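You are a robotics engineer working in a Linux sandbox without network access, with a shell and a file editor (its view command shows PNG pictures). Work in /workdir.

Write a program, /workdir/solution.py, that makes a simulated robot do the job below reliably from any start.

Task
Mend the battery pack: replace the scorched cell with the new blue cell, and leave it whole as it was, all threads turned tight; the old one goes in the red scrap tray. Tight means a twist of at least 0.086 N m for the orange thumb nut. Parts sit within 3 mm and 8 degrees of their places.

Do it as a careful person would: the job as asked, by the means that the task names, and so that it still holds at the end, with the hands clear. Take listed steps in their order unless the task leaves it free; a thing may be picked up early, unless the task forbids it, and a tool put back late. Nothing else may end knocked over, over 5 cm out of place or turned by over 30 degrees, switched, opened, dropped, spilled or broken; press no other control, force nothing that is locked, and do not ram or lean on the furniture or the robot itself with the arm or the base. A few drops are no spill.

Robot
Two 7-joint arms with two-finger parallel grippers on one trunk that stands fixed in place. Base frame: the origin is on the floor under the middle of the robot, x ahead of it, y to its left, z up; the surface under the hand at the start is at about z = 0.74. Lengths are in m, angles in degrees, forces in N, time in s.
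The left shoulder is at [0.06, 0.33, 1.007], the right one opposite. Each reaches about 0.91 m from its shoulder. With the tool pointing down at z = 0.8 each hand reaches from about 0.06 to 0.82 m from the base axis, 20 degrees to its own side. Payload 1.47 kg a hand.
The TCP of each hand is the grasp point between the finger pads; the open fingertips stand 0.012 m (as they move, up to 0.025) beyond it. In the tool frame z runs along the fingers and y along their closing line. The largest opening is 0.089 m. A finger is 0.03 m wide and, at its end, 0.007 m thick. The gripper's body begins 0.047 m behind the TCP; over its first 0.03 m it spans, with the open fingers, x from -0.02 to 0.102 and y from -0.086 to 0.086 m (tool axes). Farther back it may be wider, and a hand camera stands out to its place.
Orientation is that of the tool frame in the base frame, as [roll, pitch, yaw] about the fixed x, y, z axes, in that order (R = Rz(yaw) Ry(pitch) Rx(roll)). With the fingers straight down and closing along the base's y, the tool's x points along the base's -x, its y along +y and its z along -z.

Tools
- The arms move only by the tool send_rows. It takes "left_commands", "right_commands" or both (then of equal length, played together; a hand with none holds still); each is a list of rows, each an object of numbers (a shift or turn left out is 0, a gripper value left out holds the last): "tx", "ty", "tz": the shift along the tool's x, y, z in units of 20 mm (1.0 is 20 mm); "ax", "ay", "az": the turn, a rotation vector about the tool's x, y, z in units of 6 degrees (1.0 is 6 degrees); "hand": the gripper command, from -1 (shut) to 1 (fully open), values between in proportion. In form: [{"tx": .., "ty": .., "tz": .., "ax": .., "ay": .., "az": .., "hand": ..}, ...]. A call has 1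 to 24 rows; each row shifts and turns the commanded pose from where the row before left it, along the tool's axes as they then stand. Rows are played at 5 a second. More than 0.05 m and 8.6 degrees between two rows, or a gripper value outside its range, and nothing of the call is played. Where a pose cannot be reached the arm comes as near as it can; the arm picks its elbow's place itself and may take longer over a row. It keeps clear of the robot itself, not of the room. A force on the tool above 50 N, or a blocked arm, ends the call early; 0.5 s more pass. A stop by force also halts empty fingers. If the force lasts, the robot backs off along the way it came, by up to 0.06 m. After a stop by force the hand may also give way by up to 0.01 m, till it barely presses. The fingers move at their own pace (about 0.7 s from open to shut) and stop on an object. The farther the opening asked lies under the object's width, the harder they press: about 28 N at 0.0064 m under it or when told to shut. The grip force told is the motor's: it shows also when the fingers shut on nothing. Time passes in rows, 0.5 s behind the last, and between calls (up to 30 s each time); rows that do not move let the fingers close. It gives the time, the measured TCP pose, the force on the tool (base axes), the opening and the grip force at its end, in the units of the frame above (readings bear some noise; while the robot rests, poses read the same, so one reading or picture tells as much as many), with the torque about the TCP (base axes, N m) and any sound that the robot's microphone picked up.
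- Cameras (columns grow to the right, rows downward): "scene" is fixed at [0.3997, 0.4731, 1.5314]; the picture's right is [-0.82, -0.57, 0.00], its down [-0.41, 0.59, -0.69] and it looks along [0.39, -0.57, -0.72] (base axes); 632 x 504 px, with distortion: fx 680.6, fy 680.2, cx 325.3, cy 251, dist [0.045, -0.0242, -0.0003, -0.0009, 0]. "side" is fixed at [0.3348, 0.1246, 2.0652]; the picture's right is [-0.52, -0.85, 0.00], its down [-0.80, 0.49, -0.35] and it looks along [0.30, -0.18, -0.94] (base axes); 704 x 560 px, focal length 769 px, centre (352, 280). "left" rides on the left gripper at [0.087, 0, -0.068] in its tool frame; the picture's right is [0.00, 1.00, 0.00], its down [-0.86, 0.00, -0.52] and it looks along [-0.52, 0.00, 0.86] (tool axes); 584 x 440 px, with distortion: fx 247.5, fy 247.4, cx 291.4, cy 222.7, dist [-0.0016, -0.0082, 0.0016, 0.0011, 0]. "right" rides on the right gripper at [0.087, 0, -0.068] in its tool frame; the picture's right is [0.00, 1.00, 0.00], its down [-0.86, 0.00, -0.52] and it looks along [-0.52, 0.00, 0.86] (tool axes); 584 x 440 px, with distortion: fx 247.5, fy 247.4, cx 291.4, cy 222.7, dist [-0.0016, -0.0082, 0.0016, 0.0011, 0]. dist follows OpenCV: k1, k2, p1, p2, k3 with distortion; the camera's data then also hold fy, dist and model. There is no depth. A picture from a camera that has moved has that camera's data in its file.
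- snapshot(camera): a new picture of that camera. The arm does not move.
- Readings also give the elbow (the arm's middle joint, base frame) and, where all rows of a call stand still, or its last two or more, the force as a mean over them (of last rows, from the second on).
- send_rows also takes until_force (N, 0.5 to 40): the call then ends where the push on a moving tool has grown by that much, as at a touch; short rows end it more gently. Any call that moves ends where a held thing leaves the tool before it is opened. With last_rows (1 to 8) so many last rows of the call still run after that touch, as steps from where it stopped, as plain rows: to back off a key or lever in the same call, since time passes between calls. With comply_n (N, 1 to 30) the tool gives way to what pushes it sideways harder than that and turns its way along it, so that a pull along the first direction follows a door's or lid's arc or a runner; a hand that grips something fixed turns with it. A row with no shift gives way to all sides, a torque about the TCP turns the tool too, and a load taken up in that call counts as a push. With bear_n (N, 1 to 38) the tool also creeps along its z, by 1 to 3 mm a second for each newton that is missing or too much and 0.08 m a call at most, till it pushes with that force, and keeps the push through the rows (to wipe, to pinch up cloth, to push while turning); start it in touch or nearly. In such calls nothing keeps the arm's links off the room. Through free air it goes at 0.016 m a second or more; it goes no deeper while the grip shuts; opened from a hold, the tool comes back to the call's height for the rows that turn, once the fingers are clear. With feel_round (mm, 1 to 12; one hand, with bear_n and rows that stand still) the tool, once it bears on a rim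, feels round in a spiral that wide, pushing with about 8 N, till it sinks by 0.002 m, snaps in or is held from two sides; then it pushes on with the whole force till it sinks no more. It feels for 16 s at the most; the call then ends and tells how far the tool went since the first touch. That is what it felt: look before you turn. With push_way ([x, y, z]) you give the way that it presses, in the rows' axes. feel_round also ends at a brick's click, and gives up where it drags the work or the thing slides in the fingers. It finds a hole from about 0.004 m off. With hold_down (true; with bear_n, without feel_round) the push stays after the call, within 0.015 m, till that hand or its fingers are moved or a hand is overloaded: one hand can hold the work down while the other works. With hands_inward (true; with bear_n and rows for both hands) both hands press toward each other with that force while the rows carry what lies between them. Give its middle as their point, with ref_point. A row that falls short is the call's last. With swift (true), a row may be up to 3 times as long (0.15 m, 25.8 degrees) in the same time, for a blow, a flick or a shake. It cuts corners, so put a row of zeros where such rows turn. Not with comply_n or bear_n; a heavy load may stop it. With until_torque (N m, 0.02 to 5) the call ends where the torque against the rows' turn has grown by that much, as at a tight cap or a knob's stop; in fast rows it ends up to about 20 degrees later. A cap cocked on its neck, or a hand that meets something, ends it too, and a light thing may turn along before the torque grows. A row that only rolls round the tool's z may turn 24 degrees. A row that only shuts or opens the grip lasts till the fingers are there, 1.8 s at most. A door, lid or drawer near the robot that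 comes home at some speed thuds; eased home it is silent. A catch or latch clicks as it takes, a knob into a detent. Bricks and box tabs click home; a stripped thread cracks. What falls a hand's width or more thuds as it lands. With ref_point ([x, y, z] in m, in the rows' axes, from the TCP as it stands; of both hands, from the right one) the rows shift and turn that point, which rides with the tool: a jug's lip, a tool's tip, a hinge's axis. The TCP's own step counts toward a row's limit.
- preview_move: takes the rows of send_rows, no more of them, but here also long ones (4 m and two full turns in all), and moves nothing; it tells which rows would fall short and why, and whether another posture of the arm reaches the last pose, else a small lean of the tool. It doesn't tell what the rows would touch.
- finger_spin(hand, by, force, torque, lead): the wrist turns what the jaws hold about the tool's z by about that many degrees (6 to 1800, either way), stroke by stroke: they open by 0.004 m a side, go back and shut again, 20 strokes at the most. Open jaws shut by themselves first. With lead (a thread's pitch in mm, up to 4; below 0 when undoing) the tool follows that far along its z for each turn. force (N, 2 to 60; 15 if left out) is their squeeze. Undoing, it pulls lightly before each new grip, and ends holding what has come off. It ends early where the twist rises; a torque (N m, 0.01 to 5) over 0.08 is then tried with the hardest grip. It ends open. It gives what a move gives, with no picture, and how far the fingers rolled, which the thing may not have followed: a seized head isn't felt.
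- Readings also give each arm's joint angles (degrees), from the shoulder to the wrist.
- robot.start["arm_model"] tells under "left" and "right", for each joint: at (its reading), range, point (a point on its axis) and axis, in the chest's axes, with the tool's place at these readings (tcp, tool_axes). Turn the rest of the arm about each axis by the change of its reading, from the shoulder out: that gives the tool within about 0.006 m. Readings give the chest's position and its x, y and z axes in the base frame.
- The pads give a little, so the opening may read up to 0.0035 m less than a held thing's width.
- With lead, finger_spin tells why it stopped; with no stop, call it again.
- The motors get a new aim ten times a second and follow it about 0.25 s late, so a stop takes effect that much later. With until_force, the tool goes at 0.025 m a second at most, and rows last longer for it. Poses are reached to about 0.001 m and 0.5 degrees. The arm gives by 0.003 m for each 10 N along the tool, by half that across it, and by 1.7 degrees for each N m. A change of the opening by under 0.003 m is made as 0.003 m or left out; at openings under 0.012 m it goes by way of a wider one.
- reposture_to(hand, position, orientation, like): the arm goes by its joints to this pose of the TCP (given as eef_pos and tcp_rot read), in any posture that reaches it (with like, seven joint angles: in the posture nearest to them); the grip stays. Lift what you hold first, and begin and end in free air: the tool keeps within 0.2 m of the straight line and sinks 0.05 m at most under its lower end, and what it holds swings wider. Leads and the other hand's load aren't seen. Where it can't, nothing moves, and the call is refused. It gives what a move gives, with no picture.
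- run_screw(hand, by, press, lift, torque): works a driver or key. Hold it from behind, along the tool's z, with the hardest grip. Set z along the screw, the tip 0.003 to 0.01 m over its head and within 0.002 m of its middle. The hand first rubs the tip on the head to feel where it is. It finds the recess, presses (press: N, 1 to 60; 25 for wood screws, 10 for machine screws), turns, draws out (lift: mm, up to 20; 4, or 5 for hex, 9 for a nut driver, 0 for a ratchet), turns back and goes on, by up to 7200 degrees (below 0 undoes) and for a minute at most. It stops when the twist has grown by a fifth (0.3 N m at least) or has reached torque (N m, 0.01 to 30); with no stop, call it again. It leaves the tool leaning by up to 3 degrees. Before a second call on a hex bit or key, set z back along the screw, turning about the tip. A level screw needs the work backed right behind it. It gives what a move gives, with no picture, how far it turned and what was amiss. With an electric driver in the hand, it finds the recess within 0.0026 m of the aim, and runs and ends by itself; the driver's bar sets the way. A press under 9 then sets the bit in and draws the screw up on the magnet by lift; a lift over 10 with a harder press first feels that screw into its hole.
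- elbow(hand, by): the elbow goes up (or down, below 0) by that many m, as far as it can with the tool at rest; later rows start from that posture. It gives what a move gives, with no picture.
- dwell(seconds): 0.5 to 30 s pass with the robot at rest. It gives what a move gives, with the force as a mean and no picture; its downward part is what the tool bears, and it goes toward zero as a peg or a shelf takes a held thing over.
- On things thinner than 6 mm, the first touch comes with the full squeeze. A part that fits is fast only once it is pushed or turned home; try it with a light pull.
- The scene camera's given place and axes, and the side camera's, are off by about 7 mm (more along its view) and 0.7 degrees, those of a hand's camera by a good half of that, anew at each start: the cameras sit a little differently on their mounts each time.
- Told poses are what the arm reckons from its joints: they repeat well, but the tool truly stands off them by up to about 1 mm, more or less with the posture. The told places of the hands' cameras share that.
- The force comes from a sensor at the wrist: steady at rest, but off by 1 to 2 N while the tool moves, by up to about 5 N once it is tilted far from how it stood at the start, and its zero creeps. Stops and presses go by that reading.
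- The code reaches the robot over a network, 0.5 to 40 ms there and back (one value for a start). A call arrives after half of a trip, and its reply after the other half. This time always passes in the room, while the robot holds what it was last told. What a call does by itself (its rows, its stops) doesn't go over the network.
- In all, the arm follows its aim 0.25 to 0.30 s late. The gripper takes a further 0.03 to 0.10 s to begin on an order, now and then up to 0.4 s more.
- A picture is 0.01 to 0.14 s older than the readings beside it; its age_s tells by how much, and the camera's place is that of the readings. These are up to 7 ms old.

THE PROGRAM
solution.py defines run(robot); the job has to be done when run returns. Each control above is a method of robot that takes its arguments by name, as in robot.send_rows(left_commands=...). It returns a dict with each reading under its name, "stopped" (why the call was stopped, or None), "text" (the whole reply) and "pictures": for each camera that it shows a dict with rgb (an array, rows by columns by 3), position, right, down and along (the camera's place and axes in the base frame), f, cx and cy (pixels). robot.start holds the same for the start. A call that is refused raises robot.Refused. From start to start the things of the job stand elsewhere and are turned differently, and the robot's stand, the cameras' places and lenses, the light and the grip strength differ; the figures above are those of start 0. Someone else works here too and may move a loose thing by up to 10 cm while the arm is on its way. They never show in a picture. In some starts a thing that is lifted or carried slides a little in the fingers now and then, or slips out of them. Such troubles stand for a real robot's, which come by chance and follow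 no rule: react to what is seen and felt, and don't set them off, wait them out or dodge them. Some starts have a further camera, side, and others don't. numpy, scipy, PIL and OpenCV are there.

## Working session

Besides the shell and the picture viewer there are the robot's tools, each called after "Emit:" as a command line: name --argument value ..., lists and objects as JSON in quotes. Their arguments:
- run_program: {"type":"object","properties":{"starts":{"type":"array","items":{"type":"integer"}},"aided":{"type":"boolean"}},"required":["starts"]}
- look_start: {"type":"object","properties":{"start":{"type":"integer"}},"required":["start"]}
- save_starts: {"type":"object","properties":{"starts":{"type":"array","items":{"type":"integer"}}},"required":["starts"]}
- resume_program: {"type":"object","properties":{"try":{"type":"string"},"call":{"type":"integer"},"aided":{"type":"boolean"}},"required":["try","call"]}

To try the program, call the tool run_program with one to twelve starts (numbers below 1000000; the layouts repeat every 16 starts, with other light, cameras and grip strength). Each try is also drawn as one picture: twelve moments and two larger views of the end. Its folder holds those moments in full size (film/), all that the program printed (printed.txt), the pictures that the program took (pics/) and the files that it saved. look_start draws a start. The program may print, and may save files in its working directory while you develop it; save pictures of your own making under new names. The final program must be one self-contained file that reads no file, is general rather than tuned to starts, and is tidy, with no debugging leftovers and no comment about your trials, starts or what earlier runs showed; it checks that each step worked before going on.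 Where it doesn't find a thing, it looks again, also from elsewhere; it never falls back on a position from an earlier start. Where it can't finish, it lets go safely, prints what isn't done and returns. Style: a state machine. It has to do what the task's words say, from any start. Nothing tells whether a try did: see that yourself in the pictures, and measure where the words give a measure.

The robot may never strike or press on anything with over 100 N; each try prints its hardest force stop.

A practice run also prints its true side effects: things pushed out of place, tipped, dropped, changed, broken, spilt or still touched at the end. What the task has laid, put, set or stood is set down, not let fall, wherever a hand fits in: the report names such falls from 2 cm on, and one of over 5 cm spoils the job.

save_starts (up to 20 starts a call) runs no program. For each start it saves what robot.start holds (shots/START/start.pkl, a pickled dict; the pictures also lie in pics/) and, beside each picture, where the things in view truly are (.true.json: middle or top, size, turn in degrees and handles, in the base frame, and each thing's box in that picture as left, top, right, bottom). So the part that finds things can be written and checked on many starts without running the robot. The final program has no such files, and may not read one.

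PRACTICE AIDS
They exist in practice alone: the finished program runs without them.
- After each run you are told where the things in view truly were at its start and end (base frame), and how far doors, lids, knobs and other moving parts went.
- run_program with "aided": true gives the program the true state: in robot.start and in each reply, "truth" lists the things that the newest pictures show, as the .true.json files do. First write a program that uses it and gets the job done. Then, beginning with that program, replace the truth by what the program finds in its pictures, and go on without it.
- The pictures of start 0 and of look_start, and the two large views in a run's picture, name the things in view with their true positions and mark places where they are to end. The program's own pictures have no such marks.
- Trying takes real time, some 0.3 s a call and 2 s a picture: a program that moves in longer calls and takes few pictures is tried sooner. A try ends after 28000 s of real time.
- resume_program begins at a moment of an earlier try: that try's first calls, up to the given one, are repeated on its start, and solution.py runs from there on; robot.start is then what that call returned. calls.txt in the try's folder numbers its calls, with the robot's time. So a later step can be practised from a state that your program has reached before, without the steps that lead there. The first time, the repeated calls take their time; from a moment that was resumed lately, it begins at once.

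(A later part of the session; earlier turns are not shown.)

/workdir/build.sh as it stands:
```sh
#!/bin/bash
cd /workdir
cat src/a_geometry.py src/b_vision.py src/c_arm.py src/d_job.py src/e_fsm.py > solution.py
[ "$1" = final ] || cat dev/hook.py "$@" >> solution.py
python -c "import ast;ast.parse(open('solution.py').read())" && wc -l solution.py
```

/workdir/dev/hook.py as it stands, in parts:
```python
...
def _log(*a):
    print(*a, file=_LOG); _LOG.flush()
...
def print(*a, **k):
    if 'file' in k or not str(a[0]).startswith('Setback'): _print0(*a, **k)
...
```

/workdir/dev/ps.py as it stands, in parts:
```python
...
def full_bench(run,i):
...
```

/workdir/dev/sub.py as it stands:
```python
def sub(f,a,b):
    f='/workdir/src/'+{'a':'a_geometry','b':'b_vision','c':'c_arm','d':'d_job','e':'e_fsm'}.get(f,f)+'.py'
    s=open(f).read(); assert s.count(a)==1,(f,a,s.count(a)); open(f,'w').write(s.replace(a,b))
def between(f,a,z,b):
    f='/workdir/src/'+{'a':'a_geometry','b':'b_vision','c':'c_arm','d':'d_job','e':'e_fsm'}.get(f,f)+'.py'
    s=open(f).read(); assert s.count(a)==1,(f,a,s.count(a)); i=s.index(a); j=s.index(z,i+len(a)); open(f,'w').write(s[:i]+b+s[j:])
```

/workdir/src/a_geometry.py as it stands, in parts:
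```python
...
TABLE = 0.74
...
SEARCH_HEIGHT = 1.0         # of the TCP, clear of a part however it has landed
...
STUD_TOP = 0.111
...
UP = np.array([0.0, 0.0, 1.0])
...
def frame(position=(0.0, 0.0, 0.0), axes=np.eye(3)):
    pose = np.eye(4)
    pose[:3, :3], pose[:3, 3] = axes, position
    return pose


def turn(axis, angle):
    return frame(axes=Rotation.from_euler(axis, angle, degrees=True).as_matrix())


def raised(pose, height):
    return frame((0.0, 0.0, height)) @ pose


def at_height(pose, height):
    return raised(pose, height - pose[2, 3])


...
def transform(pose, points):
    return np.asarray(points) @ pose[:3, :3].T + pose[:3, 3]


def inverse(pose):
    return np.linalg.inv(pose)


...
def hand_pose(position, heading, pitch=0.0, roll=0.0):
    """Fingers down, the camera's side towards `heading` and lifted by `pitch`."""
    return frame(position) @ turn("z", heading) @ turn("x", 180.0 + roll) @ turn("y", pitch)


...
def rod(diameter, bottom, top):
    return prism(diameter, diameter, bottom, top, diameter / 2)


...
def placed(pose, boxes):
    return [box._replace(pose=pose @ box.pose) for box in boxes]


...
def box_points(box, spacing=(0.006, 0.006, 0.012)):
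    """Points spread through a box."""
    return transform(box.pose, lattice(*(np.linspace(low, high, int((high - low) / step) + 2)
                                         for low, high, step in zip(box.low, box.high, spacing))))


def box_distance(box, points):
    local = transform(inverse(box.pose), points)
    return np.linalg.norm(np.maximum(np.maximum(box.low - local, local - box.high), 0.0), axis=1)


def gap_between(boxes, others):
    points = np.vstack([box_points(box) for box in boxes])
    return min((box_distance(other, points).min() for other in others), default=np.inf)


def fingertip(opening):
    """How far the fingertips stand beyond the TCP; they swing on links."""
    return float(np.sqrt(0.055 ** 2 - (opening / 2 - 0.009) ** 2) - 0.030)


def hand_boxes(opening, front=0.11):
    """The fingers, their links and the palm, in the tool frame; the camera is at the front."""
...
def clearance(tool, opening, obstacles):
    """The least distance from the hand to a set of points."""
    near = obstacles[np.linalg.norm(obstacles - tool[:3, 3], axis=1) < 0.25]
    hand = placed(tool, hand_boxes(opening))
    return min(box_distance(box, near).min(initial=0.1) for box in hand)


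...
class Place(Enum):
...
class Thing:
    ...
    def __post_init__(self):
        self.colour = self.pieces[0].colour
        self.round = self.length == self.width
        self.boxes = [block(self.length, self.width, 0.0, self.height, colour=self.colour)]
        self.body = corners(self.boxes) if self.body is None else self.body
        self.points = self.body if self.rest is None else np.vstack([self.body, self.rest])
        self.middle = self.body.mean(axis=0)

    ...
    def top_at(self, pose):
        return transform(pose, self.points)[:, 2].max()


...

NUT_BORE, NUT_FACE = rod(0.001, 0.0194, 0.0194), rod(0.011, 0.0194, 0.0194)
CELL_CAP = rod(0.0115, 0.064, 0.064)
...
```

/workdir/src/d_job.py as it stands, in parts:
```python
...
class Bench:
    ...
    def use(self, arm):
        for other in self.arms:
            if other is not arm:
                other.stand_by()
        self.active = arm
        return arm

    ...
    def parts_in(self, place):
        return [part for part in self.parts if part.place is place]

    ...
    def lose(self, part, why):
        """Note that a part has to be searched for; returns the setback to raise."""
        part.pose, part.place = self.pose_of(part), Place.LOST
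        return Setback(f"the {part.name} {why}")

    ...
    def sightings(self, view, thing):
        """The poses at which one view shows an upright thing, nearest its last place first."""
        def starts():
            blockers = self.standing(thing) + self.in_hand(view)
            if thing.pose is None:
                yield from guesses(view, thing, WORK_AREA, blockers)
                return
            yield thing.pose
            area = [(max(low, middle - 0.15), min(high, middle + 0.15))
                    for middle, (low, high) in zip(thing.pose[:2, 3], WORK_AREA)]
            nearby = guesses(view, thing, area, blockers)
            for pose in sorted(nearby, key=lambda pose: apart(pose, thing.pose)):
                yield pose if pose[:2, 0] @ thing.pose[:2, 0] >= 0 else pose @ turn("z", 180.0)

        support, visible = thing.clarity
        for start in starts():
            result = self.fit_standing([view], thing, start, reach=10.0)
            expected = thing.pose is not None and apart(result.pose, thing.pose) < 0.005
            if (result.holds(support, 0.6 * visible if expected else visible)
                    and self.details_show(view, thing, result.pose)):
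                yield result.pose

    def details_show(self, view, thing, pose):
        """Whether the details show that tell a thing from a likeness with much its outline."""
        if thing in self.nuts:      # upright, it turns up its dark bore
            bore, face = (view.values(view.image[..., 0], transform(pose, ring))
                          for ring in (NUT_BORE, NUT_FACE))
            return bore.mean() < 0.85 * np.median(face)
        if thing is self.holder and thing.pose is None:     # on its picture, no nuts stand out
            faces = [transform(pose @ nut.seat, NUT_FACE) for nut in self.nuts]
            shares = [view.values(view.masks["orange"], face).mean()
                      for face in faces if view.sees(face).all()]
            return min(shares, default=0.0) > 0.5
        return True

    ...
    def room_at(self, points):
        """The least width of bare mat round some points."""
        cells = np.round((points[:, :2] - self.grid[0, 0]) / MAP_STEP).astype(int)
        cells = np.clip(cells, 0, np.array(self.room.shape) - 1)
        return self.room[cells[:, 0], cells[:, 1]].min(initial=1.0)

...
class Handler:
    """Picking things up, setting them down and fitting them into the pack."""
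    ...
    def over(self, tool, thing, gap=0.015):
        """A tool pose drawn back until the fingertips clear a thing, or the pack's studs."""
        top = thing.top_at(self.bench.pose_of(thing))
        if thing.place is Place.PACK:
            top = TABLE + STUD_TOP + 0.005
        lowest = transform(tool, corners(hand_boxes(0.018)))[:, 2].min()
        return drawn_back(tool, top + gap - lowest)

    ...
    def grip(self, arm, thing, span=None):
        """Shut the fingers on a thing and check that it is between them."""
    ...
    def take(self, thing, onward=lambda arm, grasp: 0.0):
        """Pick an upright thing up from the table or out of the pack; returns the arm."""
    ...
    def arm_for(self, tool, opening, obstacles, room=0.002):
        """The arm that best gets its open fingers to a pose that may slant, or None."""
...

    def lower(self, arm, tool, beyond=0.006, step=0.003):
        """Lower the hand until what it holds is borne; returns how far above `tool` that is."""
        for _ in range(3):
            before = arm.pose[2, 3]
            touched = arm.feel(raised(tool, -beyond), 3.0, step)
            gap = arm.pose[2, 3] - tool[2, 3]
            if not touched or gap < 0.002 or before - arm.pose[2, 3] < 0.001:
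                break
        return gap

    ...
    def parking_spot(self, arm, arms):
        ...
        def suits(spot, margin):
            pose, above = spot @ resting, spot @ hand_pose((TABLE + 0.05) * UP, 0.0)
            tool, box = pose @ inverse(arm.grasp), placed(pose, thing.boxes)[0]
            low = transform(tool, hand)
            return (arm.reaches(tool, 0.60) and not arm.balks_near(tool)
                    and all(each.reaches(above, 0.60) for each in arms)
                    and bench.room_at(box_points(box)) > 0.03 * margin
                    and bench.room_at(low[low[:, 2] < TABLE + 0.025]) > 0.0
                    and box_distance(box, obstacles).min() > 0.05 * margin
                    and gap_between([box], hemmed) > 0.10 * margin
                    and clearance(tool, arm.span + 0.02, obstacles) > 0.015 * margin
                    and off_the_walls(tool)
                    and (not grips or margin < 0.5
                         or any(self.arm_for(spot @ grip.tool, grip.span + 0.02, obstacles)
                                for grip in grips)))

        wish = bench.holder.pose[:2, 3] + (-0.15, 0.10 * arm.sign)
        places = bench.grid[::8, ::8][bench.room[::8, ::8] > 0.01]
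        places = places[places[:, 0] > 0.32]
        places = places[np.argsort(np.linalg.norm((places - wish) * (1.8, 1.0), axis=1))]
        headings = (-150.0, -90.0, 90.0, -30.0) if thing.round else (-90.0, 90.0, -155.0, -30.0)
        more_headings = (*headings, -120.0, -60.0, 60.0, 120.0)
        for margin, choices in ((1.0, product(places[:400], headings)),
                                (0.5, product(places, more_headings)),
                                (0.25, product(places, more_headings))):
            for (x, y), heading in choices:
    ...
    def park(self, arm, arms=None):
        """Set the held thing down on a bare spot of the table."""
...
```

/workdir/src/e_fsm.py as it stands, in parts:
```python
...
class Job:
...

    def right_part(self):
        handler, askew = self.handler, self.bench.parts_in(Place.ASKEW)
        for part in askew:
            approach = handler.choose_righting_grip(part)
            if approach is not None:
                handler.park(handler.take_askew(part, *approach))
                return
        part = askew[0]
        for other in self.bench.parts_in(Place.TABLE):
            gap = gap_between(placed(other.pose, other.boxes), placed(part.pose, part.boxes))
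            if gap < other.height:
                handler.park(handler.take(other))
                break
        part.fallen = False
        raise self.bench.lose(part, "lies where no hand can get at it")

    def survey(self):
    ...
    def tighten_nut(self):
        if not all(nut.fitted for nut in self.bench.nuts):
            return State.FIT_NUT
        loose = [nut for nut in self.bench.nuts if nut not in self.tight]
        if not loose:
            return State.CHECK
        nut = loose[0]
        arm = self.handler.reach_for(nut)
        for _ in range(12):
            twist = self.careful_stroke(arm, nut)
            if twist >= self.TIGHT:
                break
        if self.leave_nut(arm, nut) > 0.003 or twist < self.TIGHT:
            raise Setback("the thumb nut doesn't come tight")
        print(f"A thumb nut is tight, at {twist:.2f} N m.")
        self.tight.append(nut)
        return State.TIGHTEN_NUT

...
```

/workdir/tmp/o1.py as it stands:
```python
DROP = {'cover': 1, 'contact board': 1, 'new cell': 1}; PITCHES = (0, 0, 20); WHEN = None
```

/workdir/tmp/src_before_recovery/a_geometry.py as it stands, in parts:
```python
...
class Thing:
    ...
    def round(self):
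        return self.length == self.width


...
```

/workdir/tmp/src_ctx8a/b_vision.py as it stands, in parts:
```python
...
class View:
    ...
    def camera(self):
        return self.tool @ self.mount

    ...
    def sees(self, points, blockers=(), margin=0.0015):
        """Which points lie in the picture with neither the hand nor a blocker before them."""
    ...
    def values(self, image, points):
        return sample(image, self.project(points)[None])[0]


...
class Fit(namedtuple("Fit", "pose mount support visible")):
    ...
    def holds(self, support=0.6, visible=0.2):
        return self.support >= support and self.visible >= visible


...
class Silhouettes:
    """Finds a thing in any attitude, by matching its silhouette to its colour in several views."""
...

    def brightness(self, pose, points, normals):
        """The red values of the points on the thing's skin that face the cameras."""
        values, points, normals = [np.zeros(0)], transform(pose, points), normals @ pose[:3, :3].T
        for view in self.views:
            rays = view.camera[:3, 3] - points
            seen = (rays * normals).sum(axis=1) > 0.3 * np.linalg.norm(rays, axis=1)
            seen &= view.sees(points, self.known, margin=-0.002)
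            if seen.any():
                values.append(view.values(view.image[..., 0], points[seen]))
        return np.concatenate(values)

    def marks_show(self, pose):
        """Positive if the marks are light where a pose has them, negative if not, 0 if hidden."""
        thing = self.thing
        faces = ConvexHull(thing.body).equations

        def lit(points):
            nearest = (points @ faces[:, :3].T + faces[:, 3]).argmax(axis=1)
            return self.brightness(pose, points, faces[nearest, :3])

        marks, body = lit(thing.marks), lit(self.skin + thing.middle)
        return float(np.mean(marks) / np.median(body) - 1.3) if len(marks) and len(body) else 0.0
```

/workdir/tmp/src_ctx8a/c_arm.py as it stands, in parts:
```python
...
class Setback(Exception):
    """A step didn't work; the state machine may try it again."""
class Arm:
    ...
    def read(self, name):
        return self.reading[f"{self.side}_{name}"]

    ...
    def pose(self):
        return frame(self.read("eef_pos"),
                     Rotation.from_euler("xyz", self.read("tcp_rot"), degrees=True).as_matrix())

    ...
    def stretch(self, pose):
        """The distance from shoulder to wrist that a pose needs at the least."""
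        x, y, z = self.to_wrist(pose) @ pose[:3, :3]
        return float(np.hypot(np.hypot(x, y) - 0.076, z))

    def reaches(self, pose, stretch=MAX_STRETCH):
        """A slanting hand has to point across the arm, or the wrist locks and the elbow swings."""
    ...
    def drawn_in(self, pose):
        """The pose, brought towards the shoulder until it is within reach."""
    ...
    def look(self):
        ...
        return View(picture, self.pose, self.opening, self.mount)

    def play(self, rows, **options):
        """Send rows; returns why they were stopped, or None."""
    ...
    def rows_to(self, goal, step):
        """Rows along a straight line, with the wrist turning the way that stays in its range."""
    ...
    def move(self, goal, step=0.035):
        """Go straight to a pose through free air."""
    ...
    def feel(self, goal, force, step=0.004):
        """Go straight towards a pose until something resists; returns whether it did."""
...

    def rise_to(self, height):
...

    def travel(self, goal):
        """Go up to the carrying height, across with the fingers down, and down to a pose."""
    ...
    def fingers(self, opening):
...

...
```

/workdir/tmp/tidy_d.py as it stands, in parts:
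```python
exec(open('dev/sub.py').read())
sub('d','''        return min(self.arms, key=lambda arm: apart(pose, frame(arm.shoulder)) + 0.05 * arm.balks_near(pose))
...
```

```bash
cd /workdir && python - <<'E'
import re,numpy as np,collections
out=collections.defaultdict(list)
for l in open('tmp/marks.txt'):
    m=re.match(r'(\d+) (\d+) (.*?) (\w{3}) (\d+) (\d+) as (\S+) \[(.*?)\] flip (\S+) \[(.*?)\]',l)
    if not m: print(l[:100]); continue
    a,f=(np.array(m[k].split(),float) for k in (8,10))
    mean=lambda v: v[v!=0].mean() if (v!=0).any() else 0
    d0,d1=float(m[7])-float(m[9]),mean(a)-mean(f)
    out[m[3]].append((round(d1,2),round(d0,2),m[1],m[2],m[5],m[6]))
for k,v in out.items(): print(k,len(v),sorted(v)[:6])
E
```

```text
cover 39 [(np.float64(0.13), 0.14, '030', '29', '50', '5'), (np.float64(0.72), 0.74, '047', '130', '0', '0'), (np.float64(0.72), 0.75, '047', '129', '75', '75'), (np.float64(0.75), 0.76, '035', '51', '90', '90'), (np.float64(0.78), 0.74, '035', '45', '90', '90'), (np.float64(0.78), 0.78, '036', '57', '90', '90')]
contact 29 [(np.float64(-0.3), 0.04, '047', '134', '0', '180'), (np.float64(0.25), 0.12, '047', '128', '180', '180'), (np.float64(0.28), 0.19, '047', '129', '180', '180'), (np.float64(0.3), 0.05, '047', '128', '180', '180'), (np.float64(1.1), 0.86, '047', '128', '90', '90'), (np.float64(1.25), 1.37, '047', '129', '90', '90')]
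scorche 12 [(np.float64(0.05), 0.05, '035', '45', '90', '90'), (np.float64(0.12), 0.08, '035', '48', '0', '0'), (np.float64(0.15), 0.07, '031', '28', '16', '16'), (np.float64(0.15), 0.14, '035', '47', '90', '90'), (np.float64(0.18), 0.14, '035', '51', '81', '97'), (np.float64(0.18), 0.16, '035', '44', '90', '90')]
new cel 27 [(np.float64(0.9), 0.94, '047', '128', '90', '90'), (np.float64(0.91), 0.86, '033', '31', '90', '90'), (np.float64(1.05), 1.04, '047', '133', '90', '90'), (np.float64(1.07), 1.14, '033', '29', '90', '90'), (np.float64(1.1), 1.15, '047', '128', '90', '90'), (np.float64(1.12), 1.12, '047', '135', '90', '90')]
```

```bash
cd /workdir && cat dev/rec.sh; ls tmp/*.py | head -50; grep -n 'lies where no hand' -B3 runs/047_start134/log.txt | head -8 | cut -c1-200; grep -n 'lies where no hand' -B3 runs/047_start135/log.txt | head -8 | cut -c1-200; ls runs/047_start134 | grep -v snap; head -3 runs/047_start134/calls.txt; wc -l runs/047_start134/calls.txt; df -h /workdir | tail -1
```

```text
#!/bin/bash
for r in /workdir/runs/$1*; do echo "== $(basename $r)"; grep -E "DROP|FOUND|RGRIP|SETBACK|Error|File" $r/log.txt | head -${2:-40} | sed -E "s/ +/ /g; s/['()]//g; s/ x\[.*//; s/ in thing.*//; s/!!!! SETBACK/!!/" | cut -c1-150; done
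tmp/a.py
tmp/b.py
tmp/bm.py
tmp/g.py
tmp/margins.py
tmp/marks.py
tmp/nutface.py
tmp/o1.py
tmp/o_probe.py
tmp/o_probe2.py
tmp/t.py
tmp/tidy_d.py
tmp/tray.py
tmp/v1.py
tmp/x.py
908-#617 t1091 r right_part/park/set_down/let_go/move n5 [0.4475, -0.24, 0.8603] [180.0, 0.1, 30.1] err [-0.2   0.1   0.45] F[-0.3, 0.0, 0.1] Mz0.02 w0.062 g0.1   q=6,-4,6,140,0,43,-17 ey=-0.32
909-#618 SNAP 130 right_part/park/set_down/look
910-   fit cover 1 sup 0.81 vis 1.00 [ 447.8 -240.1  740. ] yaw 30.1 TRUE-ERR [-1.19 -1.06 -0.02] yaw 0.1 tilt 0
911:!!!! SETBACK the contact board lies where no hand can get at it
--
938-      f sup 0.94 vis 1.00 [1.79 0.17 0.94] [-1.7  -3.58 -0.02] 
939-      f sup 0.94 vis 1.00 [ 0.02 -0.03 -0.04] [ 0.   -0.   -0.02] 
940-   FOUND contact board ('ASKEW', 'mid [527.   2. 745.] err [0.08 0.   0.04] tilt 180 true tilt 180', 'x[-0.62 -0.79  0.  ] z[-0. -0. -1.]')
913-#629 SNAP 138 fit_cell/cell_tops/look_from/look
914-   fit cell holder 1 sup 1.00 vis 0.61 [515.5 -59.2 740. ] yaw -90.1 TRUE-ERR [ 0.55 -0.23  0.49] yaw -0.1 tilt 0
915-!!!! SETBACK the contact board can't be gripped in the usual way where it stands
916:!!!! SETBACK the contact board lies where no hand can get at it
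--
942-      f sup 0.93 vis 1.00 [-0.8  1.2  3.8] [ 9.35 -8.4   1.07] 
943-      f sup 0.80 vis 1.00 [ 0.01  0.08 -0.04] [ 0.    0.   -0.04] 
944-   FOUND contact board ('ASKEW', 'mid [462. -51. 746.] err [0.34 0.49 0.52] tilt 2 true tilt 0', 'x[-0.01 -1.   -0.  ] z[-0.04 -0.    1.  ]')
calls.txt
film
film.png
log.txt
pics
printed.txt
solution.py
truth.pkl
1 1.9 s reposture_to
2 3.8 s reposture_to
3 6.0 s send_rows
904 runs/047_start134/calls.txt
/dev/vda        252G   19G   64G  23% /
```

```bash
cd /workdir && cp -r src tmp/src_ctx9a && python - <<'E'
exec(open('dev/sub.py').read())
between('b','    def brightness(self, pose, points, normals):','        return float(np.mean(marks) / np.median(body) - 1.3) if len(marks) and len(body) else 0.0','''    def marks_show(self, pose):
        """Positive if the marks are light where a pose has them, negative if not, 0 if hidden.
        Each view is judged by itself, as glare may light up the whole thing in one of them."""
        thing, contrasts = self.thing, []
        faces = ConvexHull(thing.body).equations

        def reds(view, points):
            normals = faces[(points @ faces[:, :3].T + faces[:, 3]).argmax(axis=1), :3]
            points, normals = transform(pose, points), normals @ pose[:3, :3].T
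            rays = view.camera[:3, 3] - points
            seen = (rays * normals).sum(axis=1) > 0.3 * np.linalg.norm(rays, axis=1)
            seen &= view.sees(points, self.known, margin=-0.002)
            return view.values(view.image[..., 0], points)[seen]

        for view in self.views:
            marks, skin = reds(view, thing.marks), reds(view, self.skin + thing.middle)
            if len(marks) and len(skin):
                contrasts.append(marks.mean() / np.median(skin) - 1.3)
''')
sub('b','        return float(np.mean(marks) / np.median(body) - 1.3) if len(marks) and len(body) else 0.0','        return float(np.mean(contrasts)) if contrasts else 0.0')
sub('a','rod(0.011, 0.0194, 0.0194)','rod(0.010, 0.0194, 0.0194)')
sub('d','''        if thing in self.nuts:      # upright, it turns up its dark bore
''','''        if thing in self.nuts:      # upright, it turns up an even face round a dark bore
''')
sub('d','''            return bore.mean() < 0.85 * np.median(face)
''','''            level = np.median(face)
            return bore.mean() < 0.85 * level and np.percentile(face, 10) > 0.6 * level
''')
sub('d','''            if (result.holds(support, 0.6 * visible if expected else visible)
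                    and self.details_show(view, thing, result.pose)):
''','''            needed = (min(support, 0.55), 0.6 * visible) if expected else (support, visible)
            if result.holds(*needed) and self.details_show(view, thing, result.pose):
''')
sub('d','''    def lower(self, arm, tool, beyond=0.006, step=0.003):''','''    def ways_out(self, thing):
        """The shifts that slide a thing onto bare mat past all else, the roomiest first."""
        standing, box = self.bench.standing(thing), placed(thing.pose, thing.boxes)[0]

        def gap(shift):
            return gap_between(placed(frame(shift), [box]), standing)

        shifts = [length * turn("z", way)[:3, 0]
                  for length, way in product((0.07, 0.04), range(0, 360, 20))]
        return sorted((shift for shift in shifts if self.bench.room_at(box_points(box) + shift)
                       and all(gap(share * shift) > 0.003 for share in (0.25, 0.5, 0.75, 1.0))),
                      key=gap, reverse=True)

    def drag_clear(self, thing):
        """Press the shut fingertips onto a flat thing that is hemmed in and slide it out."""
        obstacles = self.bench.obstacles(thing)
        point = (*transform(thing.pose, thing.middle)[:2], thing.top_at(thing.pose))
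        for shift, pitch, heading in product(self.ways_out(thing), (0, -20), range(0, 360, 20)):
            tool = hand_pose(point, heading, pitch) @ frame(-fingertip(0.0) * UP)
            arm = self.arm_for(tool, 0.0, obstacles, room=0.005)
            if arm is not None and arm is self.arm_for(frame(shift) @ tool, 0.0, obstacles):
                self.bench.use(arm).fingers(0.0)
                arm.travel(raised(tool, 0.03))
                if arm.feel(raised(tool, -0.012), force=3.0, step=0.002):
                    arm.play(arm.rows_to(frame(shift) @ arm.pose, step=0.005), bear_n=5.0)
                    thing.pose = frame(shift) @ thing.pose
                arm.rise_to(SEARCH_HEIGHT)
                return

    def lower(self, arm, tool, beyond=0.006, step=0.003):''')
between('e','''        part = askew[0]
''','''        part.fallen = False
''','''        part = askew[0]
        boxes = placed(part.pose, part.boxes)
        neighbours = [other for other in self.bench.parts_in(Place.TABLE)
                      if gap_between(placed(other.pose, other.boxes), boxes) < other.height]
        if neighbours:
            handler.park(handler.take(neighbours[0]))
        elif not part.round and part.top_at(part.pose) < TABLE + 0.045:
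            handler.drag_clear(part)
''')
sub('e','"lies where no hand can get at it"','"lay where no hand could get at it"')
sub('e','''    def right_part(self):
''','''    def right_part(self):
        """Pick up a part that lies askew or, if no hand gets at it, make room round it."""
''')
sub('e','''        for _ in range(12):
            twist''','''        for _ in range(6):
            twist''')
sub('e','''            raise Setback("the thumb nut doesn't come tight")''','''            raise self.bench.lose(nut, "doesn't come tight")''')
sub('d','''        wish = bench.holder.pose[:2, 3] + (-0.15, 0.10 * arm.sign)
''','''        aside = 0.24 if thing in bench.nuts else 0.08       # the nuts stay out of harm's way
        wish = bench.holder.pose[:2, 3] + (-0.15, aside * arm.sign)
''')
E
cat > tmp/o_side.py <<'E'

# ===== drop the board / cover right beside the pack =====
_park0 = Handler.park; _DONE = set(); SIDE = {'contact board': 0.056}
def _park(self, arm, arms=None):
    t = arm.held
    if t.name in SIDE and t not in _DONE:
        _DONE.add(t); H = self.bench.holder.pose
        s = np.sign(H[:3, 1] @ (arm.shoulder - H[:3, 3]))
        goal = frame(H[:3, 1] * s * SIDE[t.name]) @ arm.pose
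        arm.move(at_height(goal, arm.pose[2, 3] + 0.005))
        low = TABLE + STUD_TOP + 0.006 + 0.047 - 0.03
        arm.move(at_height(arm.pose, max(TABLE + 0.075, TABLE + t.grip_height + 0.01)), step=0.01)
        _log('>>>> DROP beside', t.name); arm.fingers(arm.span + 0.01); arm.fingers(0.0)
    return _park0(self, arm, arms)
Handler.park = _park
E
./build.sh tmp/o_side.py; awk 'length($0)>100' src/*.py
```

```text
2208 solution.py
```

Emit:
run_program --starts '[134,135,136,137]' --aided true

```text
start 134: the program ran to its end; ended at 1153 s after 635 calls; force stops 0; side effects: none; picture: runs/048_start134/film.png
truly, at the start (base frame, m): cell holder middle [0.571, -0.032, 0.795], turned -128.0 degrees; blue cell middle [0.675, 0.17, 0.776], turned 161.0 degrees; pack cover middle [0.571, -0.032, 0.796], turned -128.0 degrees; orange thumb nut middle [0.612, 0.021, 0.846], turned -128.0 degrees; orange thumb nut middle [0.529, -0.084, 0.846], turned -128.0 degrees; red scrap tray top [0.677, -0.228, 0.744], turned -111.0 degrees
truly, at the end (base frame, m): cell holder middle [0.571, -0.032, 0.795], turned -129.0 degrees; blue cell middle [0.6, 0.004, 0.788], turned -129.0 degrees; blue cell middle [0.585, -0.014, 0.788], turned -129.0 degrees; blue cell middle [0.571, -0.032, 0.788], turned -129.0 degrees; blue cell middle [0.556, -0.05, 0.788], turned 148.0 degrees; blue cell middle [0.542, -0.068, 0.788], turned -129.0 degrees; contact board middle [0.53, 0.002, 0.745], turned -129.0 degrees; pack cover middle [0.384, 0.096, 0.78], turned -155.0 degrees; orange thumb nut middle [0.418, 0.209, 0.75], turned -122.0 degrees; orange thumb nut middle [0.416, -0.272, 0.75], turned 104.0 degrees; scorched cell middle [0.677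, -0.227, 0.776], turned -30.0 degrees; red scrap tray top [0.677, -0.228, 0.744], turned -111.0 degrees
Not done: refitting the contact board; refitting the cover; putting the thumb nuts back on; tightening the thumb nuts; checking the mended pack.
calls [635, 191]

start 135: the program ran to its end; ended at 1041 s after 627 calls; force stops 0; side effects: none; picture: runs/048_start135/film.png
truly, at the start (base frame, m): cell holder middle [0.516, -0.059, 0.795], turned -91.0 degrees; blue cell middle [0.568, 0.15, 0.776], turned 28.0 degrees; pack cover middle [0.516, -0.059, 0.796], turned -91.0 degrees; orange thumb nut middle [0.517, 0.008, 0.846], turned -91.0 degrees; orange thumb nut middle [0.515, -0.126, 0.846], turned -91.0 degrees; red scrap tray top [0.62, -0.245, 0.744], turned -113.0 degrees; red scrap tray middle [0.62, -0.245, 0.752], turned -113.0 degrees
truly, at the end (base frame, m): cell holder middle [0.516, -0.059, 0.795], turned -90.0 degrees; blue cell middle [0.516, -0.013, 0.788], turned -90.0 degrees; blue cell middle [0.516, -0.036, 0.788], turned -90.0 degrees; blue cell middle [0.516, -0.059, 0.788], turned -90.0 degrees; blue cell middle [0.515, -0.082, 0.788], turned -112.0 degrees; blue cell middle [0.516, -0.105, 0.788], turned -90.0 degrees; contact board middle [0.456, -0.057, 0.745], turned -90.0 degrees; pack cover middle [0.32, -0.112, 0.78], turned -90.0 degrees; orange thumb nut middle [0.369, 0.175, 0.75], turned -89.0 degrees; orange thumb nut middle [0.4, -0.304, 0.75], turned 146.0 degrees; scorched cell middle [0.62, -0.244, 0.776], turned -30.0 degrees; red scrap tray top [0.62, -0.245, 0.744], turned -113.0 degrees; pack parts tray middle [0.609, 0.222, 0.748], turned -90.0 degrees; red scrap tray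 middle [0.62, -0.245, 0.752], turned -113.0 degrees; orange workshop t-shirt middle [0.609, -0.538, 0.776], its own corners (two of the hem, then the upper outer ends) [[0.614, -0.458, 0.742], [0.632, -0.534, 0.741], [0.511, -0.555, 0.741], [0.682, -0.478, 0.743]], the middle of its top edge [0.557, -0.629, 0.742], 17% lying open
Not done: refitting the contact board; refitting the cover; putting the thumb nuts back on; tightening the thumb nuts; checking the mended pack.
calls [627, 191]

start 136: the program ran to its end; ended at 1020 s after 624 calls; force stops 0; side effects: none; picture: runs/048_start136/film.png
truly, at the start (base frame, m): cell holder middle [0.577, 0.087, 0.795], turned -99.0 degrees; blue cell middle [0.574, 0.304, 0.776], turned -140.0 degrees; pack cover middle [0.577, 0.087, 0.796], turned -99.0 degrees; orange thumb nut middle [0.587, 0.154, 0.846], turned -99.0 degrees; orange thumb nut middle [0.567, 0.021, 0.846], turned -99.0 degrees; red scrap tray top [0.603, -0.098, 0.744], turned 139.0 degrees; pack parts tray middle [0.606, 0.319, 0.748], turned -93.0 degrees; red scrap tray middle [0.603, -0.098, 0.752], turned 139.0 degrees
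truly, at the end (base frame, m): cell holder middle [0.577, 0.088, 0.795], turned -98.0 degrees; blue cell middle [0.583, 0.133, 0.788], turned -98.0 degrees; blue cell middle [0.58, 0.11, 0.788], turned -98.0 degrees; blue cell middle [0.577, 0.088, 0.788], turned -98.0 degrees; blue cell middle [0.573, 0.065, 0.788], turned -120.0 degrees; blue cell middle [0.57, 0.042, 0.788], turned -98.0 degrees; contact board middle [0.525, 0.095, 0.745], turned -96.0 degrees; pack cover middle [0.384, 0.16, 0.78], turned -90.0 degrees; orange thumb nut middle [0.433, 0.32, 0.75], turned -93.0 degrees; orange thumb nut middle [0.432, 0.399, 0.75], turned -31.0 degrees; scorched cell middle [0.602, -0.097, 0.776], turned -30.0 degrees; red scrap tray top [0.603, -0.098, 0.744], turned 139.0 degrees; orange workshop t-shirt middle [0.609, -0.438, 0.776], its own corners (two of the hem, then the upper outer ends) [[0.614, -0.358, 0.742], [0.632, -0.434, 0.741], [0.511, -0.455, 0.741], [0.682, -0.378, 0.743]], the middle of its top edge [0.557, -0.529, 0.742], 17% lying open; pack parts tray middle [0.606, 0.319, 0.748], turned -93.0 degrees
Not done: refitting the contact board; refitting the cover; putting the thumb nuts back on; tightening the thumb nuts; checking the mended pack.
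calls [624, 191]

start 137: the program ran to its end; ended at 1025 s after 620 calls; force stops 0; side effects: none; picture: runs/048_start137/film.png
truly, at the start (base frame, m): cell holder middle [0.581, -0.067, 0.795], turned -100.0 degrees; blue cell middle [0.622, 0.064, 0.776], turned -71.0 degrees; pack cover middle [0.581, -0.067, 0.796], turned -100.0 degrees; orange thumb nut middle [0.592, -0.001, 0.846], turned -100.0 degrees; orange thumb nut middle [0.569, -0.133, 0.846], turned -100.0 degrees; red scrap tray top [0.694, -0.251, 0.744], turned -85.0 degrees; red scrap tray middle [0.694, -0.251, 0.752], turned -85.0 degrees
truly, at the end (base frame, m): cell holder middle [0.58, -0.068, 0.795], turned -100.0 degrees; blue cell middle [0.588, -0.022, 0.788], turned -100.0 degrees; blue cell middle [0.584, -0.045, 0.788], turned -100.0 degrees; blue cell middle [0.58, -0.068, 0.788], turned -100.0 degrees; blue cell middle [0.576, -0.09, 0.788], turned -24.0 degrees; blue cell middle [0.572, -0.113, 0.788], turned -100.0 degrees; contact board middle [0.522, -0.057, 0.745], turned -98.0 degrees; pack cover middle [0.369, -0.143, 0.78], turned -90.0 degrees; orange thumb nut middle [0.433, -0.305, 0.75], turned 140.0 degrees; orange thumb nut middle [0.431, -0.383, 0.75], turned 139.0 degrees; scorched cell middle [0.694, -0.249, 0.776], turned -30.0 degrees; red scrap tray top [0.694, -0.251, 0.744], turned -85.0 degrees
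Not done: refitting the contact board; refitting the cover; putting the thumb nuts back on; tightening the thumb nuts; checking the mended pack.
calls [620, 191]
```

```bash
cd /workdir && grep -E 'drag_clear|FOUND|SETBACK' runs/048_start135/log.txt | cut -c1-250 | head -16; for s in 134 136 137; do grep -c drag_clear runs/048_start$s/log.txt; done
```

```text
!!!! SETBACK the contact board slipped out of the fingers
   FOUND contact board ('TABLE', 'mid [457. -57. 745.] err [0.59 0.06 0.03] tilt 0 true tilt 0', 'x[ 0. -1.  0.] z[-0.  0.  1.]')
!!!! SETBACK the contact board can't be gripped in the usual way where it stands
!!!! SETBACK the contact board lay where no hand could get at it
   FOUND contact board ('TABLE', 'mid [456. -57. 745.] err [ 0.42 -0.14  0.02] tilt 0 true tilt 0', 'x[ 0. -1.  0.] z[-0.  0.  1.]')
!!!! SETBACK the contact board can't be gripped in the usual way where it stands
!!!! SETBACK the contact board lay where no hand could get at it
   FOUND contact board ('TABLE', 'mid [456. -57. 745.] err [ 0.45 -0.22 -0.  ] tilt 0 true tilt 0', 'x[ 0. -1. -0.] z[-0. -0.  1.]')
!!!! SETBACK the contact board can't be gripped in the usual way where it stands
!!!! SETBACK the contact board lay where no hand could get at it
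   FOUND contact board ('TABLE', 'mid [456. -57. 745.] err [ 0.47 -0.05  0.03] tilt 0 true tilt 0', 'x[ 0. -1.  0.] z[-0.  0.  1.]')
!!!! SETBACK the contact board can't be gripped in the usual way where it stands
!!!! SETBACK the contact board lay where no hand could get at it
   FOUND contact board ('TABLE', 'mid [457. -57. 745.] err [ 0.54 -0.2   0.02] tilt 0 true tilt 0', 'x[ 0. -1. -0.] z[-0. -0.  1.]')
!!!! SETBACK the contact board can't be gripped in the usual way where it stands
!!!! SETBACK the contact board lay where no hand could get at it
0
0
0
```

```bash
cd /workdir && cat > tmp/dg.py <<'E'
import sys; sys.argv=['x']
exec(open('/workdir/dev/ps.py').read().split("import os")[0])
for run in ('048_start134','048_start135','048_start136','048_start137'):
    b=full_bench(run,185); H=Handler(b); t=b.board; t0=time.time()
    W=H.ways_out(t); print(run,t.place,len(W),[np.round(w*1e3) for w in W[:3]],time.time()-t0)
    obstacles=b.obstacles(t); point=(*transform(t.pose,t.middle)[:2],t.top_at(t.pose))
    for pitch in (0,-20):
        print(pitch,[(h,round(clearance(tool,0,obstacles)*1e3),[int(a.reaches(tool)) for a in b.arms]) for h in range(0,360,20) for tool in [hand_pose(point,h,pitch)@frame(-fingertip(0)*UP)] if clearance(tool,0,obstacles)>0])
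E
python tmp/dg.py
```

```text
048_start134 Place.LOST 14 [array([-70.,   0.,   0.]), array([-31.,  26.,   0.]), array([-66.,  24.,   0.])] 0.03237485885620117
0 [(140, 0, [0, 1]), (160, 0, [0, 1])]
-20 []
048_start135 Place.LOST 20 [array([-40.,   0.,   0.]), array([-54.,  45.,   0.]), array([-54., -45.,   0.])] 0.046091318130493164
0 [(160, 0, [0, 1]), (180, 0, [0, 0]), (200, 0, [1, 0])]
-20 []
048_start136 Place.LOST 14 [array([-54., -45.,   0.]), array([-54.,  45.,   0.]), array([-66., -24.,   0.])] 0.035704851150512695
0 [(160, 0, [0, 1]), (180, 0, [0, 0])]
-20 []
048_start137 Place.LOST 18 [array([-54.,  45.,   0.]), array([-54., -45.,   0.]), array([-35.,  61.,   0.])] 0.04801774024963379
0 [(160, 0, [0, 1]), (180, 0, [0, 0])]
-20 [(140, 2, [0, 1])]
```

```bash
cd /workdir && python - <<'E'
exec(open('dev/sub.py').read())
between('d','    def drag_clear(self, thing):','    def lower(self, arm, tool','''    def drag_clear(self, thing):
        """Press the shut fingertips onto a flat thing that is hemmed in and slide it out;
        returns whether there was a way to."""
        point = (*transform(thing.pose, thing.middle)[:2], thing.top_at(thing.pose))
        if thing.round or point[2] > TABLE + 0.045:
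            return False
        obstacles = self.bench.obstacles(thing)
        for shift, heading in product(self.ways_out(thing), range(0, 360, 15)):
            tool = hand_pose(point, heading, pitch=-12.0) @ frame((-0.007, 0.0, -fingertip(0.0)))
            arm = self.arm_for(tool, 0.0, obstacles)
            if arm is not None and arm is self.arm_for(frame(shift) @ tool, 0.0, obstacles):
                self.bench.use(arm).fingers(0.0)
                arm.travel(raised(tool, 0.03))
                if arm.feel(raised(tool, -0.012), force=3.0, step=0.002):
                    arm.play(arm.rows_to(frame(shift) @ arm.pose, step=0.005), bear_n=5.0)
                    thing.pose = frame(shift) @ thing.pose
                arm.rise_to(SEARCH_HEIGHT)
                return True
        return False

''')
between('e','''        boxes = placed(part.pose, part.boxes)
''','''        part.fallen = False
''','''        if not handler.drag_clear(part):
            for other in self.bench.parts_in(Place.TABLE):
                gap = gap_between(placed(other.pose, other.boxes), placed(part.pose, part.boxes))
                if gap < other.berth:
                    handler.park(handler.take(other))
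                    break
''')
sub('d','gap_between([box], hemmed) > 0.10 * margin','gap_between([box], hemmed) > max(0.10, thing.berth) * margin')
sub('a','''        self.round = self.length == self.width
''','''        self.round = self.length == self.width
        self.berth = 2.5 * self.height      # within this it hinders a hand at work on the table
''')
E
cat > tmp/dg.py <<'E'
import sys; sys.argv=['x']
exec(open('/workdir/dev/ps.py').read().split("import os")[0])
class Go(Exception): pass
for run in ('048_start134','048_start135','048_start136','048_start137'):
  for away in (0,1):
    b=full_bench(run,185); H=Handler(b); t=b.board; t0=time.time()
    if away: b.cover.place=Place.LOST
    def use(arm): raise Go(arm.side)
    b.use=use
    try: print(run,away,H.drag_clear(t),time.time()-t0)
    except Go as e:
        f=sys.exc_info()[2].tb_next.tb_frame.f_locals; print(run,away,e,f['shift'],f['heading'],clearance(f['tool'],0,f['obstacles']),time.time()-t0)
E
python tmp/dg.py
```

```text
048_start134 0 False 0.7327392101287842
048_start134 1 False 0.5872411727905273
048_start135 0 False 1.161560297012329
048_start135 1 right [-0.07  0.    0.  ] 150 0.0022357088875999812 0.08171939849853516
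048_start136 0 False 0.7703313827514648
048_start136 1 False 0.5751533508300781
048_start137 0 False 1.0616803169250488
048_start137 1 right [-0.07  0.    0.  ] 150 0.00241841455654547 0.0811758041381836
```

```bash
cd /workdir && cat > tmp/dg2.py <<'E'
import sys; sys.argv=['x']
exec(open('/workdir/dev/ps.py').read().split("import os")[0])
for run in ('048_start134','048_start136'):
    b=full_bench(run,185); H=Handler(b); t=b.board; b.cover.place=Place.LOST
    obstacles=b.obstacles(t); point=(*transform(t.pose,t.middle)[:2],t.top_at(t.pose)); print(transform(inverse(b.holder.pose),point))
    for pitch in (-12,-20):
      for h in range(120,210,15):
        tool=hand_pose(point,h,pitch)@frame((-0.007,0,-fingertip(0)))
        print(pitch,h,[int(box_distance(bx,obstacles).min()*1e3) for bx in placed(tool,hand_boxes(0))],[int(a.reaches(tool)) for a in b.arms],[round(a.stretch(tool),3) for a in b.arms])
E
python tmp/dg2.py
```

```text
[-0.   -0.05  0.01]
-12 120 [0, 9, 13, 5, 7, 7, 0, 11, 24, 32] [1, 1] [0.454, 0.506]
-12 135 [0, 10, 20, 21, 22, 11, 0, 10, 23, 28] [1, 1] [0.45, 0.493]
-12 150 [0, 10, 23, 29, 19, 10, 0, 10, 19, 18] [0, 1] [0.45, 0.481]
-12 165 [0, 11, 24, 33, 4, 6, 0, 9, 13, 1] [0, 0] [0.453, 0.469]
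-12 180 [0, 11, 27, 37, 0, 1, 0, 9, 8, 0] [0, 0] [0.459, 0.461]
-12 195 [4, 12, 31, 41, 0, 0, 0, 8, 5, 0] [0, 0] [0.467, 0.455]
-20 120 [0, 11, 18, 14, 17, 13, 0, 13, 30, 40] [1, 1] [0.425, 0.514]
-20 135 [0, 12, 26, 30, 33, 22, 0, 13, 29, 37] [1, 1] [0.418, 0.491]
-20 150 [0, 13, 29, 38, 30, 19, 0, 12, 25, 27] [0, 1] [0.417, 0.469]
-20 165 [0, 13, 30, 41, 13, 12, 0, 11, 18, 10] [0, 0] [0.422, 0.45]
-20 180 [2, 14, 32, 44, 0, 4, 0, 10, 13, 0] [0, 0] [0.432, 0.434]
-20 195 [5, 15, 34, 47, 0, 0, 1, 9, 9, 0] [0, 0] [0.448, 0.424]
[ 0.   -0.05  0.01]
-12 120 [0, 8, 6, 0, 0, 0, 4, 12, 31, 42] [1, 1] [0.405, 0.566]
-12 135 [0, 9, 8, 0, 0, 2, 1, 11, 27, 37] [1, 1] [0.399, 0.553]
-12 150 [0, 9, 13, 4, 6, 6, 0, 11, 24, 33] [0, 1] [0.397, 0.541]
-12 165 [0, 10, 19, 20, 22, 11, 0, 10, 23, 29] [0, 0] [0.398, 0.529]
-12 180 [0, 10, 23, 29, 21, 10, 0, 10, 20, 19] [0, 0] [0.402, 0.519]
-12 195 [0, 11, 25, 33, 6, 6, 0, 9, 14, 3] [0, 0] [0.41, 0.511]
-20 120 [1, 9, 9, 0, 0, 0, 4, 15, 34, 47] [1, 1] [0.378, 0.578]
-20 135 [0, 10, 13, 0, 0, 5, 2, 14, 32, 44] [1, 1] [0.368, 0.556]
-20 150 [0, 11, 18, 13, 16, 13, 0, 13, 30, 41] [0, 1] [0.364, 0.533]
-20 165 [0, 12, 25, 29, 32, 21, 0, 13, 29, 38] [0, 0] [0.366, 0.513]
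-20 180 [0, 13, 29, 38, 31, 20, 0, 12, 25, 28] [0, 0] [0.373, 0.495]
-20 195 [1, 13, 30, 41, 15, 13, 0, 11, 19, 12] [0, 0] [0.386, 0.482]
```

```bash
cd /workdir && python - <<'E'
exec(open('dev/sub.py').read())
between('d','        for shift, heading in product(self.ways_out(thing), range(0, 360, 15)):','                arm.rise_to(SEARCH_HEIGHT)\n                return True','''        for shift, pitch, heading in product(self.ways_out(thing), (0, 30, 45), range(0, 360, 15)):
            tool = hand_pose(point, heading, pitch) @ frame((0.012, 0.0, -fingertip(0.0)))
            arm = self.arm_for(tool, 0.0, obstacles)
            if arm is not None and arm is self.arm_for(frame(shift) @ tool, 0.0, obstacles):
                self.hover_over(arm, raised(tool, 0.02), 0.0)
                if arm.feel(raised(tool, -0.012), force=3.0, step=0.002):
                    arm.play(arm.rows_to(frame(shift) @ arm.pose, step=0.005),
                             bear_n=5.0, push_way=(-UP @ tool[:3, :3]).tolist())
                    thing.pose = frame(shift) @ thing.pose
''')
between('d','    def take_askew(self, thing, arm, grip, opening):','        if Silhouettes([arm.look()], thing','''    def hover_over(self, arm, hover, opening):
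        """Come down from high up to a pose that may slant, feeling for anything in the way."""
        self.bench.use(arm).rise_to(SEARCH_HEIGHT)
        arm.travel(arm.drawn_in(at_height(hover, SEARCH_HEIGHT)))
        arm.fingers(opening)
        if arm.feel(hover, force=5.0, step=0.008):
            arm.rise_to(SEARCH_HEIGHT)
            raise Setback(f"something is in the {arm.side} hand's way")

    def take_askew(self, thing, arm, grip, opening):
        """Pick a thing up as it lies, level it and lift it clear; returns the arm."""
        bench, pose = self.bench, thing.pose
        self.hover_over(arm, self.over(grip.tool, thing), opening)
''')
E
sed -i "s/f\['heading'\],/f['heading'],f['pitch'],/; s/f=sys.exc_info()\[2\].tb_next.tb_frame.f_locals/f=sys.exc_info()[2].tb_next.tb_frame.f_locals/" tmp/dg.py; python tmp/dg.py
```

```text
048_start134 0 right [-0.04 -0.01  0.  ] 315 30 0.0029988585620853783 1.9215633869171143
048_start134 1 right [-0.05  0.04  0.  ] 315 30 0.0029988585620853783 0.1224660873413086
048_start135 0 left [-0.01  0.07  0.  ] 15 30 0.0021230806037393496 2.518829822540283
048_start135 1 right [-0.07  0.    0.  ] 0 30 0.00688821948830088 0.11200618743896484
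048_start136 0 right [-0.02  0.03  0.  ] 0 30 0.003120311936671512 2.293826103210449
048_start136 1 right [-0.07  0.    0.  ] 345 30 0.0031230946747872815 0.1506211757659912
048_start137 0 right [-0.05  0.04  0.  ] 315 45 0.005078620539797421 0.2261040210723877
048_start137 1 right [-0.07  0.    0.  ] 0 30 0.006116362391823074 0.09315681457519531
```

```bash
cd /workdir && python - <<'E'
exec(open('dev/sub.py').read())
between('d','    def ways_out(self, thing):','    def drag_clear','''    def ways_out(self, thing):
        """The shifts that slide a thing past all else to a roomier spot, the roomiest first."""
        standing, box = self.bench.standing(thing), placed(thing.pose, thing.boxes)[0]

        def gap(shift):
            return gap_between(placed(frame(shift), [box]), standing)

        def gains(shift):
            return (self.bench.room_at(box_points(box) + shift) > 0.0
                    and gap(shift) > gap(0.0 * shift) + 0.02
                    and all(gap(share * shift) > 0.003 for share in (0.25, 0.5, 0.75)))

        shifts = [length * turn("z", way)[:3, 0]
                  for length, way in product((0.07, 0.04), range(0, 360, 20))]
        return sorted(filter(gains, shifts), key=gap, reverse=True)

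''')
E
python tmp/dg.py; ./build.sh tmp/o_side.py; awk 'length($0)>100' src/*.py
```

```text
048_start134 0 right [-0.04 -0.01  0.  ] 315 30 0.0029988585620853783 1.7537517547607422
048_start134 1 right [-0.05  0.04  0.  ] 315 30 0.0029988585620853783 0.11466026306152344
048_start135 0 False 2.309828281402588
048_start135 1 right [-0.07  0.    0.  ] 0 30 0.00688821948830088 0.09801411628723145
048_start136 0 right [-0.02  0.03  0.  ] 0 30 0.003120311936671512 2.2004618644714355
048_start136 1 right [-0.07  0.    0.  ] 345 30 0.0031230946747872815 0.1617734432220459
048_start137 0 right [-0.05  0.04  0.  ] 315 45 0.005078620539797421 0.22122621536254883
048_start137 1 right [-0.07  0.    0.  ] 0 30 0.006116362391823074 0.10331106185913086
2218 solution.py
```

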